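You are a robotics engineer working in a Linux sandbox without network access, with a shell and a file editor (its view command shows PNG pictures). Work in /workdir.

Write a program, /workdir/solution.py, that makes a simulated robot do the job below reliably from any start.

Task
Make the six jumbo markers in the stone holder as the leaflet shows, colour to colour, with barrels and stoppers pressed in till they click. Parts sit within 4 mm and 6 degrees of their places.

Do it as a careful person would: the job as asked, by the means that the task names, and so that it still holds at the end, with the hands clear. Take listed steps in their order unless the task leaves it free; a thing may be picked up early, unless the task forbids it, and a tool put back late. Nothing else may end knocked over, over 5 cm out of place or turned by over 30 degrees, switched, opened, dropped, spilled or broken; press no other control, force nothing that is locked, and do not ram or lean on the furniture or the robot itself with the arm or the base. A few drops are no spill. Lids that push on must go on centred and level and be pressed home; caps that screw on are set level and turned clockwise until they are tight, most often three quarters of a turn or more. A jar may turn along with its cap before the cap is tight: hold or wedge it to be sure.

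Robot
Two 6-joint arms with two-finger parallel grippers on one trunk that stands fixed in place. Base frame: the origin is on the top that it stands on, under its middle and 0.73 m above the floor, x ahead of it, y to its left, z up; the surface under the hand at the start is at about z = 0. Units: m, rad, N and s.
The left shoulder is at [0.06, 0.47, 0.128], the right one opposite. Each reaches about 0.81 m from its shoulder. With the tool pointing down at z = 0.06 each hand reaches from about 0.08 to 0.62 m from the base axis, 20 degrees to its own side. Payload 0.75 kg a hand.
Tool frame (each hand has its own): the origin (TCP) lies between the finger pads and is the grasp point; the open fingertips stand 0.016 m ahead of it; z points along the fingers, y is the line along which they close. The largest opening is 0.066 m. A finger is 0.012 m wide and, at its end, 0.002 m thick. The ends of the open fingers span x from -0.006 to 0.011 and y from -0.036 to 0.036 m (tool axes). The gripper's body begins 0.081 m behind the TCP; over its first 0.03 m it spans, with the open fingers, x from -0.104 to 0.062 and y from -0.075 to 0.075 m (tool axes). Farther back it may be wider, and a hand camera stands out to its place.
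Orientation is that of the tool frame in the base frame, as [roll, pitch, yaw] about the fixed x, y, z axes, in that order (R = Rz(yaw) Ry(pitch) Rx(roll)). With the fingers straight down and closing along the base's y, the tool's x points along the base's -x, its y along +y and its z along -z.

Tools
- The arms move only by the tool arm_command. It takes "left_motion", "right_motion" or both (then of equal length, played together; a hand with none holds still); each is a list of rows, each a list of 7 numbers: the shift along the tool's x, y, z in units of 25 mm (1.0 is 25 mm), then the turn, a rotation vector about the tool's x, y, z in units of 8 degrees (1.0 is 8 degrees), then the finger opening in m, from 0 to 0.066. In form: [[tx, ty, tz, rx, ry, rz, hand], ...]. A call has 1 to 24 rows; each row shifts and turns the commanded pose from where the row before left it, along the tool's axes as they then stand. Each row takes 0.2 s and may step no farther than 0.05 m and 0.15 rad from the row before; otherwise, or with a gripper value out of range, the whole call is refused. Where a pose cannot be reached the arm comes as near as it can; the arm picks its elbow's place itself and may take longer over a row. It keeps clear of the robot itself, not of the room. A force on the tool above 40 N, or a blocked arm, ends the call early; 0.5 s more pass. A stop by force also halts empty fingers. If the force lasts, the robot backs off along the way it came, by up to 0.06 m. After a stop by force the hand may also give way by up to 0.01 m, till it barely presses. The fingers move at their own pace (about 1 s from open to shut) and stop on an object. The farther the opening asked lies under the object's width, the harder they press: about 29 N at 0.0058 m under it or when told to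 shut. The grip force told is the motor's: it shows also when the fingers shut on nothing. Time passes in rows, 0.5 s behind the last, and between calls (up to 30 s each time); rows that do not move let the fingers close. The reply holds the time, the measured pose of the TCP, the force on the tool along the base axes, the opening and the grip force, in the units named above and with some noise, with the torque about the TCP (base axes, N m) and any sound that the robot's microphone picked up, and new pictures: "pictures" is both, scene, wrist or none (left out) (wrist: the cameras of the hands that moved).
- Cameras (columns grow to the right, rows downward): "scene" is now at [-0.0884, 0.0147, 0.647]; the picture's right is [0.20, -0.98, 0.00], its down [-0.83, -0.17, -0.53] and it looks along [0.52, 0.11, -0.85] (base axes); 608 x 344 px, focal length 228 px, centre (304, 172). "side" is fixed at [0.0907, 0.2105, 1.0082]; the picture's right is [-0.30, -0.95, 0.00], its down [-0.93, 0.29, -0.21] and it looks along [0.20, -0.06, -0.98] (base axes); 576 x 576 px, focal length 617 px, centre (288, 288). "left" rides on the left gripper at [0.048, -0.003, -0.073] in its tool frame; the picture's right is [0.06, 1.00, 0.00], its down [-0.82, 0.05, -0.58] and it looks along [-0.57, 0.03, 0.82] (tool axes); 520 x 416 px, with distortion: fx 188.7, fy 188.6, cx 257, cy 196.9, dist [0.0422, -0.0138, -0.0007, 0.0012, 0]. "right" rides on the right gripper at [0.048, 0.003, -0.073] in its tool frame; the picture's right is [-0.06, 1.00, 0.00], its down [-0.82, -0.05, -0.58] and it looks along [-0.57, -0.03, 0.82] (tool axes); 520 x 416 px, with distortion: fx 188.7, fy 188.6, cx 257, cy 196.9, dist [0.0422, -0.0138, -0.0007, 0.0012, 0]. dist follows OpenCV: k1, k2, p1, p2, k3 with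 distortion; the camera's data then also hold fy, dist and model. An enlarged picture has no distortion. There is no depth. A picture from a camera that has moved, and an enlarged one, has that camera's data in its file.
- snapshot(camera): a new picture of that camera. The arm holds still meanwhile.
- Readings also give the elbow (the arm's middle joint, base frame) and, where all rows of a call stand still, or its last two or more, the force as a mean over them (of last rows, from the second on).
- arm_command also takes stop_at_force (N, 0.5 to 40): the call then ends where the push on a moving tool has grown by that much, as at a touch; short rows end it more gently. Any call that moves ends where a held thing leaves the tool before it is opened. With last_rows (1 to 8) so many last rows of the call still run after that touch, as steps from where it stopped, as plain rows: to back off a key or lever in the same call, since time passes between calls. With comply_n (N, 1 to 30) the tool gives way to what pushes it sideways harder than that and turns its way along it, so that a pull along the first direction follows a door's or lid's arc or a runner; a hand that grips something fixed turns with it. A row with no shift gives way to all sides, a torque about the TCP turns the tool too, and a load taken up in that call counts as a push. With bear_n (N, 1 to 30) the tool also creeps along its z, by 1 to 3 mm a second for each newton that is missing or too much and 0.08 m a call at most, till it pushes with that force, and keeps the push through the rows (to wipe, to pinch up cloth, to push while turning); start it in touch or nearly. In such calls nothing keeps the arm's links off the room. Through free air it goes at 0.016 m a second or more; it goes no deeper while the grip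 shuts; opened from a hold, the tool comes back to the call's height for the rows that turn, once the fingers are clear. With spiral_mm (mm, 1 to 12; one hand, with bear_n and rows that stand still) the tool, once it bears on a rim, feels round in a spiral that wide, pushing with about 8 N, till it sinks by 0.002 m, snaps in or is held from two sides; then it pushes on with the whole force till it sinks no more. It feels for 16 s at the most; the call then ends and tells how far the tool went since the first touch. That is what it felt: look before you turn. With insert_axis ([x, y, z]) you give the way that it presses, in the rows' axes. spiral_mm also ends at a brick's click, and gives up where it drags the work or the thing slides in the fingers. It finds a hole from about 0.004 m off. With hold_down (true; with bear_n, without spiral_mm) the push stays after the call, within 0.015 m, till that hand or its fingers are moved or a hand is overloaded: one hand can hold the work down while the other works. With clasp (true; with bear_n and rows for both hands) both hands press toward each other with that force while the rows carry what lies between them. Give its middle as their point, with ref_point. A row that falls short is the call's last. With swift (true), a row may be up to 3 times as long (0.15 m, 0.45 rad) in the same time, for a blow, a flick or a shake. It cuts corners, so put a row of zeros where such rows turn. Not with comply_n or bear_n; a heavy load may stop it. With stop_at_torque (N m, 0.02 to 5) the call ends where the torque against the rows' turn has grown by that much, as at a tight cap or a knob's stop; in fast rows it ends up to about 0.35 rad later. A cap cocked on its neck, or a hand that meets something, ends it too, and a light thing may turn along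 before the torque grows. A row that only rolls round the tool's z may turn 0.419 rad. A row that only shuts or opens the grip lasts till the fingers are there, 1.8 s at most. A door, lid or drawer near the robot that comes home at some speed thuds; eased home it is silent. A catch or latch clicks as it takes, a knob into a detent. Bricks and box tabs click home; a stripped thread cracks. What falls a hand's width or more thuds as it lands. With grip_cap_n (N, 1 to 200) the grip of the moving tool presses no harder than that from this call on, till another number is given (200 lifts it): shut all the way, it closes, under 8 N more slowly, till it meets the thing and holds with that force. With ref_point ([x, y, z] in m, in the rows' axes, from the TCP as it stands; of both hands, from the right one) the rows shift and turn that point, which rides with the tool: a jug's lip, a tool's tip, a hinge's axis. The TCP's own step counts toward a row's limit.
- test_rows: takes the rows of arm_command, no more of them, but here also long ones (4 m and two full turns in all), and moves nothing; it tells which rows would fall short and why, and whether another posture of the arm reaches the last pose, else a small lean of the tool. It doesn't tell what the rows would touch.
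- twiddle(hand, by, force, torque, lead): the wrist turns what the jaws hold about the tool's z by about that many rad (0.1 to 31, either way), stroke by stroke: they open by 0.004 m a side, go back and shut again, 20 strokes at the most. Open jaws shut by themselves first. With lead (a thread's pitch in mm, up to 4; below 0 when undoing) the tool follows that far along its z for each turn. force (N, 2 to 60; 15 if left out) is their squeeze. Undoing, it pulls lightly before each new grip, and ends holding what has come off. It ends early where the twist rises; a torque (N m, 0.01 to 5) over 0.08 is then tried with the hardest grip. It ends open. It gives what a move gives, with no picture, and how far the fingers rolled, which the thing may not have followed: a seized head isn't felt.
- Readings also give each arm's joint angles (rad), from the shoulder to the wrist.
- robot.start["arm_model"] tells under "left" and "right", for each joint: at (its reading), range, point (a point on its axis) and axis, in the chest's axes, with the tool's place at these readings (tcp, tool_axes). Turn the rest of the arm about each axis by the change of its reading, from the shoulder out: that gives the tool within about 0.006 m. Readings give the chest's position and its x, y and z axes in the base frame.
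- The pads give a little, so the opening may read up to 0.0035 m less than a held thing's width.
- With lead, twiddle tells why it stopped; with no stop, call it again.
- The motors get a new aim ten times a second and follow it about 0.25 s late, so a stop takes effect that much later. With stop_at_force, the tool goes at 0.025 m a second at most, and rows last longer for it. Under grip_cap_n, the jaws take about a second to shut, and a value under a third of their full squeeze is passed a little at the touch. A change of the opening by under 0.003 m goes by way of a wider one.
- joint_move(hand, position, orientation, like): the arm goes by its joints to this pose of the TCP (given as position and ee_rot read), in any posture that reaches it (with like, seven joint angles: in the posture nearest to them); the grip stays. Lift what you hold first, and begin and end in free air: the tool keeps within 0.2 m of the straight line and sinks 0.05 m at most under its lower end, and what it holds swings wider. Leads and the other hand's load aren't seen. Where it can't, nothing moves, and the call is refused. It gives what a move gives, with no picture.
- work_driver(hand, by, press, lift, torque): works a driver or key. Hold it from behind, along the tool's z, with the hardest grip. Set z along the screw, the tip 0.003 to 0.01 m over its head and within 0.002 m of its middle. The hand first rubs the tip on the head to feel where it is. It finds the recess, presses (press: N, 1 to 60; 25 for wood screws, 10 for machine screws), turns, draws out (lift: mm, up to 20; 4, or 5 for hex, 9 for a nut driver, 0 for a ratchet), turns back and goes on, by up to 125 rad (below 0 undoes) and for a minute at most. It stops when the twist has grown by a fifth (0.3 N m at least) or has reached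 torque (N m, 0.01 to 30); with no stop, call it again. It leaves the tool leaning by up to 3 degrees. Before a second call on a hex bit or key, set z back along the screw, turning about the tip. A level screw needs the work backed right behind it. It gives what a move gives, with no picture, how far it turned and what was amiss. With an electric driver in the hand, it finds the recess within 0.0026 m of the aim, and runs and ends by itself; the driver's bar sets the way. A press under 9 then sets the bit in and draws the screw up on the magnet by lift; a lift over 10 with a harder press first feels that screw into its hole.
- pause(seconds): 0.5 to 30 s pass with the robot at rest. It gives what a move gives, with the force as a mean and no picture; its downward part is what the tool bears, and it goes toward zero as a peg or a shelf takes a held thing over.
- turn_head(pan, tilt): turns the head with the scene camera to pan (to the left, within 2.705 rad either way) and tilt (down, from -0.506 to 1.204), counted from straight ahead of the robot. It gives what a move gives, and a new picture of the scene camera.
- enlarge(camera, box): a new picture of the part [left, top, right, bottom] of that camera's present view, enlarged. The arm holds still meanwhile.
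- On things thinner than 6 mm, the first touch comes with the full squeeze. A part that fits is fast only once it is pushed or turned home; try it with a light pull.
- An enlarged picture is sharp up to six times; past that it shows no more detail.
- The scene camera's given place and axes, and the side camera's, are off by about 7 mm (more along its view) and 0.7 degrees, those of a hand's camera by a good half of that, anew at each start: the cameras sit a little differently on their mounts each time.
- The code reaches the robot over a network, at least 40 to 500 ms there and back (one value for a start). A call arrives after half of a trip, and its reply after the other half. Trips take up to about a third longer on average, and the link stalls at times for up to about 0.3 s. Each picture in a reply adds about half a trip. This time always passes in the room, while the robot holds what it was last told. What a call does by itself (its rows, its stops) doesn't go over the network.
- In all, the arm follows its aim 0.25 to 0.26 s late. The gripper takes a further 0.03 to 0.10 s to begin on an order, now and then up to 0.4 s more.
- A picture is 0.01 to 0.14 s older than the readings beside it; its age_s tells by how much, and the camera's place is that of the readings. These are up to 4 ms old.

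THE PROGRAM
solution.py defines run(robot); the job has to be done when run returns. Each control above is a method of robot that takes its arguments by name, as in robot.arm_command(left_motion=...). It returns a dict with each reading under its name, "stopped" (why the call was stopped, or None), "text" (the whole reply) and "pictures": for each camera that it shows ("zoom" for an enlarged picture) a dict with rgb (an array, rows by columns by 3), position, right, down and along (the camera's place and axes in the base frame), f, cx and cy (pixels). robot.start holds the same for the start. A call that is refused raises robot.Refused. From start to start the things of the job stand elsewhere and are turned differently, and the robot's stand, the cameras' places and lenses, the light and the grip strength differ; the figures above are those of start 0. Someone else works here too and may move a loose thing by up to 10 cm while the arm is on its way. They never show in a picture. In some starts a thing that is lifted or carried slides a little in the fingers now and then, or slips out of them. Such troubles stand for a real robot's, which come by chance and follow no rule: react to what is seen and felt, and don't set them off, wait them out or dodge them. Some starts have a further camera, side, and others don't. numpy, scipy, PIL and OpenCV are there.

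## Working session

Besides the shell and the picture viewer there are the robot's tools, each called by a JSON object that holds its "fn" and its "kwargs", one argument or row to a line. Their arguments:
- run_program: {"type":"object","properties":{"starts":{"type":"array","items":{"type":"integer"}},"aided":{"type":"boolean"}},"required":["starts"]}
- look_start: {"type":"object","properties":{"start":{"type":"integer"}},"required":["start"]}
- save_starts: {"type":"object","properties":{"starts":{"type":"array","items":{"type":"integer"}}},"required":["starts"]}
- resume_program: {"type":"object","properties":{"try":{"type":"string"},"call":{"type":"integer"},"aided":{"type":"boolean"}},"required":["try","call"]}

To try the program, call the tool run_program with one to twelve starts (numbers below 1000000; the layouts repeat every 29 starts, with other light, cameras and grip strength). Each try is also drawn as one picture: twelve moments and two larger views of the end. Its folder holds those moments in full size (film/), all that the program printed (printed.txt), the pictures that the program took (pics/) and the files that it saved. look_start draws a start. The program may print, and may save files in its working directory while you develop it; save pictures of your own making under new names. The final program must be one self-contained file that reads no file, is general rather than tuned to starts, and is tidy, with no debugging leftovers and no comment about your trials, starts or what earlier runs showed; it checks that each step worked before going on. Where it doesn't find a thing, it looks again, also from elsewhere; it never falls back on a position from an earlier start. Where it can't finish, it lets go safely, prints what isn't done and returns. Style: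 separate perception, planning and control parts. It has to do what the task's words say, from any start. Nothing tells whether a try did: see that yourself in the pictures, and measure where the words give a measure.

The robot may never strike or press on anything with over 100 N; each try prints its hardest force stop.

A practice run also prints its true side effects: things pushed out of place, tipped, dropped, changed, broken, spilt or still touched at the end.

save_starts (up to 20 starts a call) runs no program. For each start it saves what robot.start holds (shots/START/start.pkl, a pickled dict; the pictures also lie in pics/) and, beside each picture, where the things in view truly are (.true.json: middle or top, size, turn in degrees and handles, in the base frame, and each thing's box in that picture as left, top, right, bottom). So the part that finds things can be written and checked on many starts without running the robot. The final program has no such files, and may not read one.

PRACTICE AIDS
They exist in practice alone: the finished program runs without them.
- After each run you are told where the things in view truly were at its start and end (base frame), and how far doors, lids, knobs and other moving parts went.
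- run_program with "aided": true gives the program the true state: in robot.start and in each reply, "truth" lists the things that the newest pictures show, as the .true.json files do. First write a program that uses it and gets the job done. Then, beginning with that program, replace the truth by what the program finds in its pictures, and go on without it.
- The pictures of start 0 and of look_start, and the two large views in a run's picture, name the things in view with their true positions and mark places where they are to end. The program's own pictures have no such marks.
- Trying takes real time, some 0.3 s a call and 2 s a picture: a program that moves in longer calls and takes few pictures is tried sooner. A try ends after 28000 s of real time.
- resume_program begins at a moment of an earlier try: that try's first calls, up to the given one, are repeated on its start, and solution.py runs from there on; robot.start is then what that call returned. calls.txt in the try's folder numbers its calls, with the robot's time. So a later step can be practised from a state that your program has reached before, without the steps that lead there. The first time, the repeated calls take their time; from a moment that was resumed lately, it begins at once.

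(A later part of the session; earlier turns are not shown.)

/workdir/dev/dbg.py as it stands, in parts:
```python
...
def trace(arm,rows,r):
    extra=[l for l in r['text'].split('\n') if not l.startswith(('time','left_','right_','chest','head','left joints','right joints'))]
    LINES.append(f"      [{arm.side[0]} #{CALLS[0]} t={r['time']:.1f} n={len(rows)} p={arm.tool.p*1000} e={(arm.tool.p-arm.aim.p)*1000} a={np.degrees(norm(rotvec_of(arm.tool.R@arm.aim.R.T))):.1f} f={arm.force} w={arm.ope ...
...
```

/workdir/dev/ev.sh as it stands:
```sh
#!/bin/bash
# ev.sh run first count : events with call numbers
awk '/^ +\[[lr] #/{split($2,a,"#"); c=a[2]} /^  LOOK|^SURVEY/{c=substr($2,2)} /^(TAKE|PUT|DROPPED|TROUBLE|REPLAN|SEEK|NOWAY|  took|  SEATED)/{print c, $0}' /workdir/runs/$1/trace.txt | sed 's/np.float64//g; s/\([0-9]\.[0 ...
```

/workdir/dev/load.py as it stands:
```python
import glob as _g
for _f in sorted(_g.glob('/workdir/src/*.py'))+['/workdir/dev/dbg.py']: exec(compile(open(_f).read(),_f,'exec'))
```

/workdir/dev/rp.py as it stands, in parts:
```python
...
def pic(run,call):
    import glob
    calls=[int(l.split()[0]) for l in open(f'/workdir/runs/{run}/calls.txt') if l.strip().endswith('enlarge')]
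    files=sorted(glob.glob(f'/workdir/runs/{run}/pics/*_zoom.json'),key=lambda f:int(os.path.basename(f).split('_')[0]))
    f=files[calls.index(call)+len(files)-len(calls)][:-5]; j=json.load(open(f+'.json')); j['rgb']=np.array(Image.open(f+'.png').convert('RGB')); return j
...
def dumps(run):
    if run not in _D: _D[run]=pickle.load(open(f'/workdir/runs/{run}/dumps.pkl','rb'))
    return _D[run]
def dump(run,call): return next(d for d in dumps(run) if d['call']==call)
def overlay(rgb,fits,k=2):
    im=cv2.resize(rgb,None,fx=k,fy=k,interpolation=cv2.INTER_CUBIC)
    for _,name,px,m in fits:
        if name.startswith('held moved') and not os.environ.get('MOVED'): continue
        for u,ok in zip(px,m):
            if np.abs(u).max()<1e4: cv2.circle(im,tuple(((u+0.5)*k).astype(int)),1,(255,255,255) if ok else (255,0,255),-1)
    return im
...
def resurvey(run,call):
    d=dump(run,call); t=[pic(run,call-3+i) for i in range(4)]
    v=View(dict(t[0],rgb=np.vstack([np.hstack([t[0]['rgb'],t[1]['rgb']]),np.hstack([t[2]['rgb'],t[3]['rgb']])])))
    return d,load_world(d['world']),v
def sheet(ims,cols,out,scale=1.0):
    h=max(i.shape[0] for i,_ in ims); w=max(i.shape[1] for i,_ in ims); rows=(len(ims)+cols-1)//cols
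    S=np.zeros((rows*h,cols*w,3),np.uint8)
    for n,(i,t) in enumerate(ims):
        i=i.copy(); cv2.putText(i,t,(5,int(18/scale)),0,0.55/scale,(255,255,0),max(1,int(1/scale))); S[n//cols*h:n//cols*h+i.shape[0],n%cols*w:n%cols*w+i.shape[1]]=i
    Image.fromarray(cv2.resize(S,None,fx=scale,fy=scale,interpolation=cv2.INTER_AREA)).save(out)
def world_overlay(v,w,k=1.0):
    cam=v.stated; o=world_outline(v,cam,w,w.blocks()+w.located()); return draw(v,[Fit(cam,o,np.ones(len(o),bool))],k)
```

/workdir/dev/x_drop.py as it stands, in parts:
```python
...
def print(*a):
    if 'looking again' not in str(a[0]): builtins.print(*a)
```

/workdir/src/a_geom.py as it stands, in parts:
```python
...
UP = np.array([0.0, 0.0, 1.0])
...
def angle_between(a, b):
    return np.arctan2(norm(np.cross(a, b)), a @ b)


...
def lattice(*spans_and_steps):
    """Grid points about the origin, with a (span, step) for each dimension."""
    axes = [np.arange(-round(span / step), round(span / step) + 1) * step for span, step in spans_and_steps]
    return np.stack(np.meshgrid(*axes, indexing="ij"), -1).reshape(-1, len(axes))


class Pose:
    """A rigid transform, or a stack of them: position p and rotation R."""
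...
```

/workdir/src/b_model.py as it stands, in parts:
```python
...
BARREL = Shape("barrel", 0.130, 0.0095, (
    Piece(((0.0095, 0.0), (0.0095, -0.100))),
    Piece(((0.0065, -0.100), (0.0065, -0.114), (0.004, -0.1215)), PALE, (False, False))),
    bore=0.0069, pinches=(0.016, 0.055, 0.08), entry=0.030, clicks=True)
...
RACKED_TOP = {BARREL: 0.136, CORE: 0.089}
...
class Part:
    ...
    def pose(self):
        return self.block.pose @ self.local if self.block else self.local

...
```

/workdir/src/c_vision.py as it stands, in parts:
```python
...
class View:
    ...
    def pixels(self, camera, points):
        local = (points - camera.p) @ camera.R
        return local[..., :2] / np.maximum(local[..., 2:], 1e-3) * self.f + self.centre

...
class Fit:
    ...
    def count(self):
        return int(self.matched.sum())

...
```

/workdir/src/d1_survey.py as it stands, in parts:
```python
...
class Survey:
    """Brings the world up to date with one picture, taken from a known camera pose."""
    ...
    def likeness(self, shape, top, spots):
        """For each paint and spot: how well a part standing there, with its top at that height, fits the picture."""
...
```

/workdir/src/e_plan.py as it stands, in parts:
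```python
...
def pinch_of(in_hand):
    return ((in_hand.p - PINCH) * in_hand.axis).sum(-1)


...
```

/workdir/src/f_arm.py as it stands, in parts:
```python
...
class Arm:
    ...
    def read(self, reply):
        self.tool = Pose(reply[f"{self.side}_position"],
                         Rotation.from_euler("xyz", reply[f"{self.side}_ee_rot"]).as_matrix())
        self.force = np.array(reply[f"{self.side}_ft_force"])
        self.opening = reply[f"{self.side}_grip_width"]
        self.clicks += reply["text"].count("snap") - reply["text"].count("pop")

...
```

View /tmp/see.png

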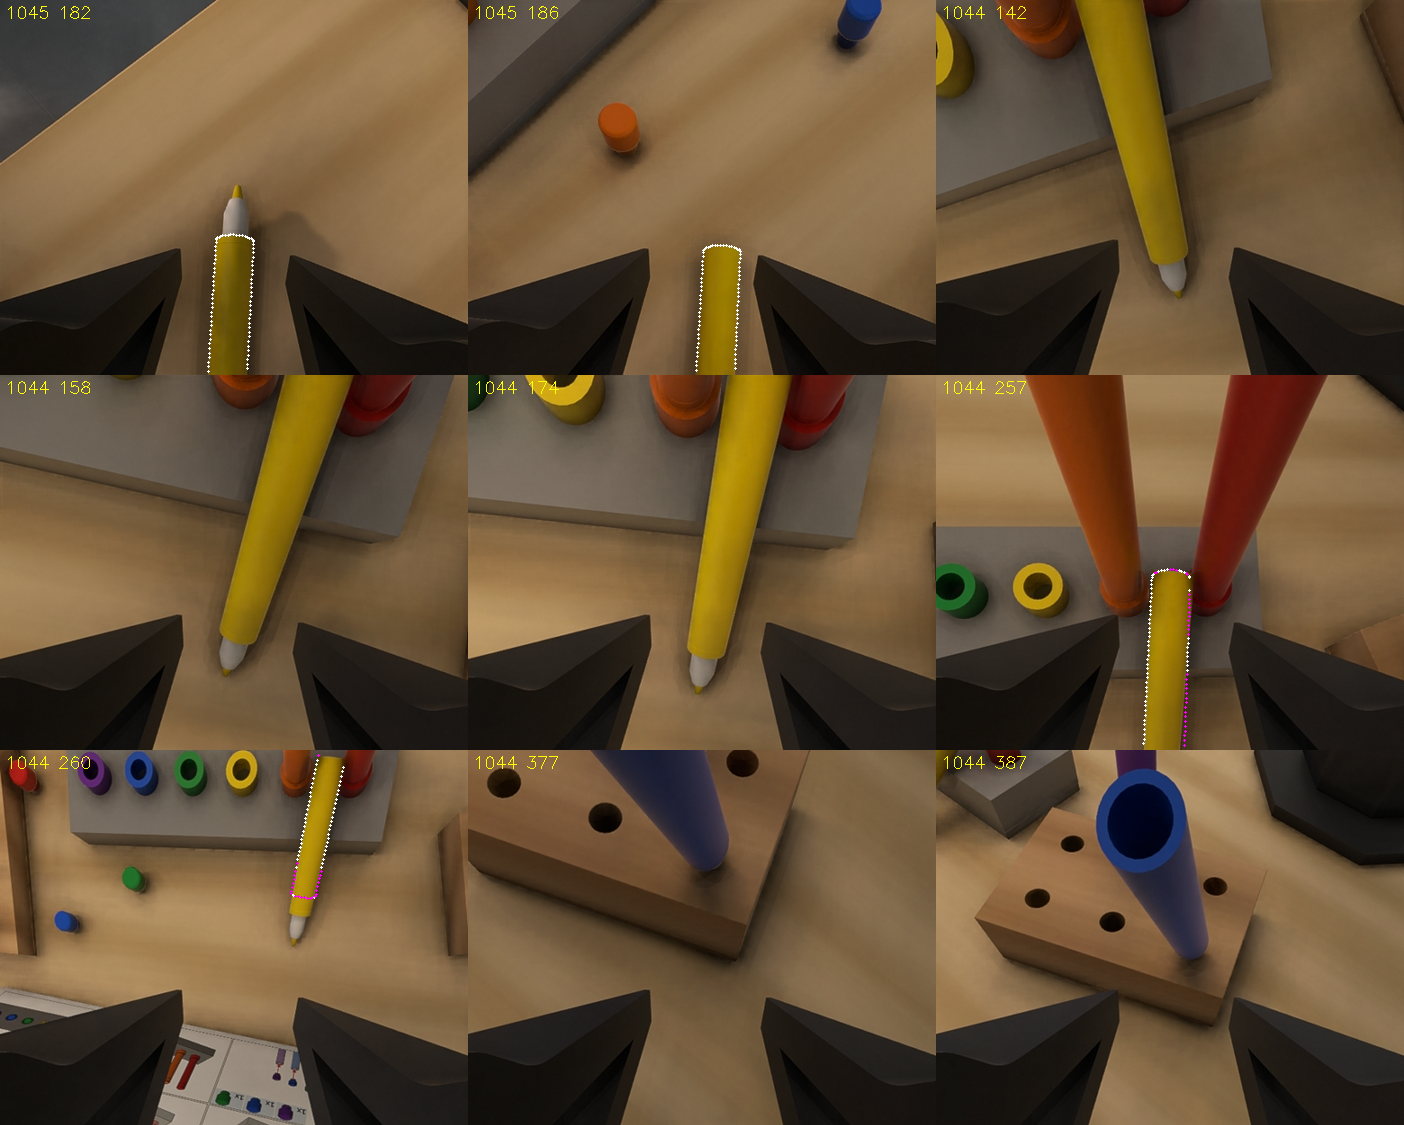

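```bash
cd /workdir; export OMP_NUM_THREADS=1 OPENBLAS_NUM_THREADS=1; cat > /tmp/v10.py <<'EOF'
exec(open('/workdir/dev/rp.py').read())
import glob
for run in sorted(os.path.basename(r) for r in glob.glob('/workdir/runs/01[789]_start10*')):
    if not os.path.exists(f'/workdir/runs/{run}/dumps.pkl'): continue
    D=[d for d in dumps(run) if d['kind']=='look']; ev=[]; n=0
    for i in range(len(D)-1):
        a,b=D[i],D[i+1]
        if a['held'] and a['held']==b['held']:
            first=not D[i-1]['held']; n+=first
            A,B=Pose(*a['in_hand']),Pose(*b['in_hand']); dp=(pinch_of(B)-pinch_of(A))*1000; da=np.degrees(angle_between(A.axis,B.axis))
            if abs(dp)>(4.5 if first else 2.5) or da>7: ev.append(f"{a['held'].split()[-1][0]}{'1' if first else ''}:{dp:.0f}mm/{da:.0f}d")
    t=open(f'/workdir/runs/{run}/trace.txt').read()
    print(run,n,'thud',t.count('thud'),'left',t.count('left the'),' '.join(ev))
EOF
python3 /tmp/v10.py
```

```text
017_start1019 12 thud 0 left 0 
017_start1020 18 thud 0 left 0 
017_start1021 23 thud 0 left 0 s:5mm/47d
017_start1022 18 thud 0 left 0 
017_start1023 18 thud 0 left 0 
017_start1024 20 thud 0 left 0 
017_start1025 18 thud 0 left 0 
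017_start1026 18 thud 0 left 0 
017_start1027 19 thud 0 left 0 
017_start1028 15 thud 0 left 0 
017_start1029 23 thud 0 left 0 s:1mm/40d
017_start1030 19 thud 0 left 0 s:3mm/43d s:8mm/0d s:-9mm/9d s:2mm/38d s:-5mm/22d
018_start1031 18 thud 0 left 0 
018_start1032 20 thud 0 left 0 
018_start1033 18 thud 0 left 0 
018_start1034 19 thud 0 left 0 
019_start1035 19 thud 0 left 0 b1:-6mm/1d s1:-1mm/9d s:1mm/8d
019_start1036 18 thud 0 left 0 
019_start1037 18 thud 0 left 0 
019_start1038 18 thud 0 left 0 
019_start1039 22 thud 0 left 0 
019_start1040 22 thud 0 left 0 
019_start1041 21 thud 0 left 0 
019_start1042 20 thud 0 left 0 
019_start1043 18 thud 0 left 0 s:-5mm/2d
019_start1048 18 thud 0 left 0 
019_start1051 19 thud 0 left 0 
019_start1057 18 thud 0 left 0 s:2mm/11d
```

```bash
cd /workdir; dev/ev.sh 021_start1046 0 400 | grep -v "took\|PUT.*final" | awk '{k=$2$3$4$5; if(k!=p1&&k!=p2&&k!=p3) print; p3=p2;p2=p1;p1=k}' | head -42; echo; dev/ev.sh 021_start1045 1500 400 | grep -v "PUT.*final" | awk '{k=$2$3$4$5; if(k!=p1&&k!=p2&&k!=p3) print; p3=p2;p2=p1;p1=k}' | grep -A22 -m1 "blue stopper"; grep -n "thud" runs/021_start1045/trace.txt | cut -c1-60; grep -h "stopped" runs/021_start1044/trace.txt | cut -c1-220
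```

```text
11 TAKE red barrel left 0.1 [0.25 0.33 0.14] [0. 0. 1.]
36 DROPPED at [187.1 171. 215.5]
38 TROUBLE the held thing left the tool 
46 SEEK red barrel [0.18 0.17 0.22]
49 TROUBLE the holder is not where it was 
196 TAKE orange barrel left 0.1 [0.23 0.4 0.14] [0. 0. 1.]
224 REPLAN put
224 PUT orange barrel left 3.3 [0.4 0.24 0.01]
250 REPLAN take
322 TAKE yellow barrel left 0.0 [0.23 0.29 0.14] [0. 0. 1.]
369 SEATED yellow barrel [-19.98 -0.14 140.81] [0.01 0. 1. ]
369 TAKE green barrel left 1.1 [0.19 0.31 0.14] [0. 0. 1.]
423 SEATED green barrel [ 22.65 0.08 140.64] [ 0.01 -0. 1. ]
423 TAKE blue barrel left 1.0 [0.27 0.37 0.14] [0. 0. 1.]
472 SEATED blue barrel [ 63.23 0.46 140.44] [-0. -0. 1.]
472 TAKE purple barrel left 0.8 [0.21 0.36 0.14] [0. 0. 1.]
496 DROPPED at [216.7 -3.1 315.1]
498 TROUBLE the held thing left the tool 
506 SEEK purple barrel [ 0.21 -0.01 0.32]
512 TAKE purple barrel left 8.4 [0.26 0.12 0.04] [0.31 0.95 0.01]
517 TROUBLE the purple barrel is not where it was 
524 SEEK purple barrel [0.24 0.05 0.04]
565 NOWAY purple barrel [ 0.22 -0.01 0.03] [ 0.01 -0. -1. ]
565 SEEK purple barrel [ 0.22 -0.01 0.09]
574 TAKE purple barrel right 47.3 [0.23 0.07 0.05] [0.14 0.99 0. ]
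577 TROUBLE the purple barrel is not where it was 
584 SEEK purple barrel [0.22 0. 0.05]
599 TROUBLE the holder is not where it was 
606 TAKE purple barrel right 9.1 [ 0.36 -0.01 0.01] [ 0.99 -0.16 -0. ]
609 REPLAN take
614 TROUBLE the purple barrel is not where it was 
624 REPLAN take
628 TROUBLE the purple barrel is not where it was 
639 REPLAN take
645 TROUBLE the purple barrel is not where it was 
652 SEEK purple barrel [0.36 0. 0.01]
696 NOWAY purple barrel [0.25 0.08 0.04] [ 0.24 0.97 -0. ]
696 SEEK purple barrel [0.24 0.02 0.04]
825 SEEK red barrel [0.18 0.17 0.22]
828 TAKE red barrel left 0.0 [0.2 0.14 0.14] [-0.1 -0.23 0.97]
874 SEATED red barrel [-103.45 0.99 140.58] [0.01 0.01 1. ]
874 TAKE orange barrel left 8.6 [0.4 0.24 0.01] [ 0.02 -1. -0.01]

1506 SEEK blue stopper [ 0.11 -0.04 0.09]
1517 TAKE blue stopper right 5.0 [ 0.31 -0.01 0.05] [-0.99 -0.17 0. ]
1522 TROUBLE the blue stopper is not where it was 
1553 NOWAY blue stopper [ 0.31 -0.01 0.04] [-0.99 -0.14 0. ]
1621 NOWAY purple stopper [0.33 0. 0.04] [ 0.99 -0.17 -0. ]
1621 SEEK purple stopper [0.32 0. 0.04]
1629 SEEK purple stopper [0.33 0.01 0.04]
1639 NOWAY purple stopper [0.32 0.01 0.05] [-0. -0. 1.]
1639 SEEK purple stopper [0.32 0.01 0.04]
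1806 NOWAY purple stopper [0.34 0. 0.04] [ 0.89 -0.45 -0. ]
1806 SEEK purple stopper [0.33 0.01 0.04]
1826 NOWAY purple stopper [0.32 0.01 0.05] [0. 0. 1.]
1828 SEEK blue stopper [ 0.32 -0.01 0.04]
1959 SEEK purple stopper [0.32 0.01 0.04]
1967 NOWAY purple stopper [0.32 0.01 0.05] [-0. 0. 1.]
1977 NOWAY purple stopper [0.34 0. 0.04] [ 0.89 -0.46 -0. ]
1977 SEEK purple stopper [0.33 0.01 0.04]
2007 NOWAY purple stopper [0.32 0.01 0.05] [-0. -0. 1.]
2007 SEEK purple stopper [0.32 0.01 0.04]
2037 NOWAY purple stopper [0.34 0. 0.04] [ 0.88 -0.47 -0. ]
2037 SEEK purple stopper [0.33 0.01 0.04]
2047 NOWAY purple stopper [0.33 0.01 0.05] [ 0.9 -0.44 -0. ]
2067 NOWAY purple stopper [0.32 0.01 0.05] [0. 0. 1.]
327:      [l #132 t=158.8 n=1 p=[294.8  63.8 268.2] e=[0.65 
912:      [l #257 t=407.7 n=1 p=[301.3  75.2 300.3] e=[-0.5 
915:      [l #259 t=410.3 n=1 p=[301.3  75.2 300.2] e=[-0.5 
3556:      [r #674 t=1319.8 n=1 p=[300.  112.3 243.4] e=[ 1.
      [l #426 t=865.8 n=6 p=[400.2 513.1 143.6] e=[17.99 -0.98 57.92] a=6.1 f=[ 0.6 -1.3  4.2] w=38.5] stopped in row 6 (left hand): the force on the tool passed its limit at 47 N (the readings are from after the stop); 
TROUBLE the left arm stopped: stopped in row 6 (left hand): the force on the tool passed its limit at 47 N (the readings are from after the stop); the commanded pose is now the measured one 
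```

```bash
cd /workdir; export OMP_NUM_THREADS=1 OPENBLAS_NUM_THREADS=1; cat > /tmp/v11.py <<'EOF'
exec(open('/workdir/dev/rp.py').read())
run='021_start1044'; call=374
d,w,v=resurvey(run,call); s=Survey(w,v,v.stated); print([(p.name,p.block and p.block.name,p.local is not None) for p in w.parts.values() if p.shape is BARREL], d['held'])
rack=w.racks[BARREL]; spots=rack.pose(np.c_[rack.holes,np.zeros(6)])+lattice((0.004,0.002),(0.004,0.002),(0,1))[:,None]
print(s.likeness(BARREL,RACKED_TOP[BARREL],spots).max(1)[[4,5]])
im=world_overlay(v,w,1.0); c=v.pixels(v.stated,rack.pose.p+0.06*UP).astype(int); ims=[(cv2.resize(im[max(c[1]-120,0):c[1]+130,max(c[0]-120,0):c[0]+130],(500,500)),'survey')]
d=dump('021_start1046',49); ims.append((cv2.resize(overlay(pic('021_start1046',49)['rgb'],d['fits']),(625,500)),'1046 49'))
sheet(ims,2,'/tmp/see.png')
EOF
python3 /tmp/v11.py; grep -A6 "SURVEY #374" runs/021_start1044/trace.txt | cut -c1-120; grep -A3 "LOOK #49 " runs/021_start1046/trace.txt
```

```text
[('red barrel', 'holder', True), ('orange barrel', 'holder', True), ('yellow barrel', None, False), ('green barrel', 'holder', True), ('blue barrel', None, False), ('purple barrel', 'barrel rack', True)] []
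[[ 0.    0.   -0.01  0.    0.    0.  ]
 [ 0.    0.   -0.04  0.    0.77  0.  ]]
SURVEY #374
  block holder [0.29 0.15 0.  ] 431 0.91 9
  block core rack [ 0.34 -0.13  0.  ] 395 0.94 6
  block barrel rack [0.33 0.41 0.  ] 171 0.95 1
   loose yellow barrel [322.3  250.56   1.65] [-0. -0. -1.] 1 0.04 0.4 1.6511505142650234
   loose yellow barrel [383.27 228.1    9.06] [ 0.97 -0.26  0.  ] 23 0.85 0.34 -1.3641603792154158
   loose yellow barrel [286.61 253.84   9.1 ] [-0.97  0.26  0.  ] 24 0.67 0.35 -1.8047072806590463
  LOOK #49 left span 0.016
    locate holder 169 0.4 [ 1.81 -1.93  1.41] [ 0.28  0.34 -0.1 ] 1
TROUBLE the holder is not where it was 
      [l #50 t=99.2 n=4 p=[182.5 183.2 256.5] e=[ 0.2   1.6  -7.07] a=0.7 f=[ 0.3 -0.6 -3.5] w=65.9]  
```

View /tmp/see.png

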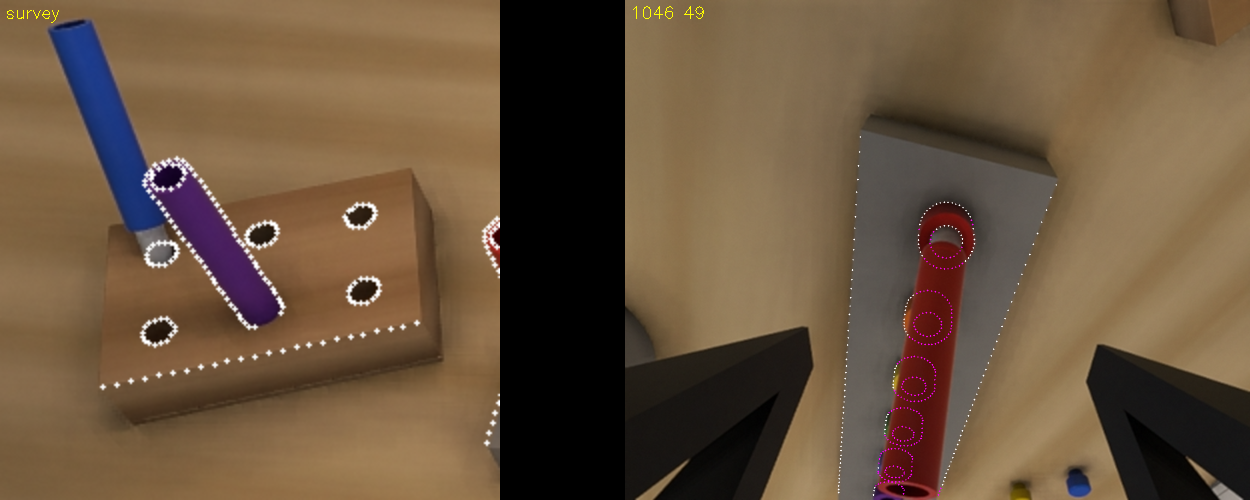

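```bash
cd /workdir; ls; wc -l src/*.py; cat dev/build.sh
```

```text
__pycache__
dev
old
pics
runs
shots
solution.py
src
start0
    96 src/a_geom.py
   217 src/b_model.py
   386 src/c_vision.py
   236 src/d1_survey.py
   178 src/d2_eye.py
   366 src/e_plan.py
   133 src/f_arm.py
   270 src/g_hand.py
   146 src/h_job.py
  2028 total
#!/bin/bash
# usage: build.sh        -> final program (DEV lines stripped);  build.sh dev [extra files] -> with tracing
cd /workdir
if [ "$1" = dev ]; then shift; cat src/*.py dev/dbg.py "$@" > solution.py; else cat src/*.py | grep -v '# DEV$' > solution.py; fi
python3 -m py_compile solution.py && wc -l solution.py
```

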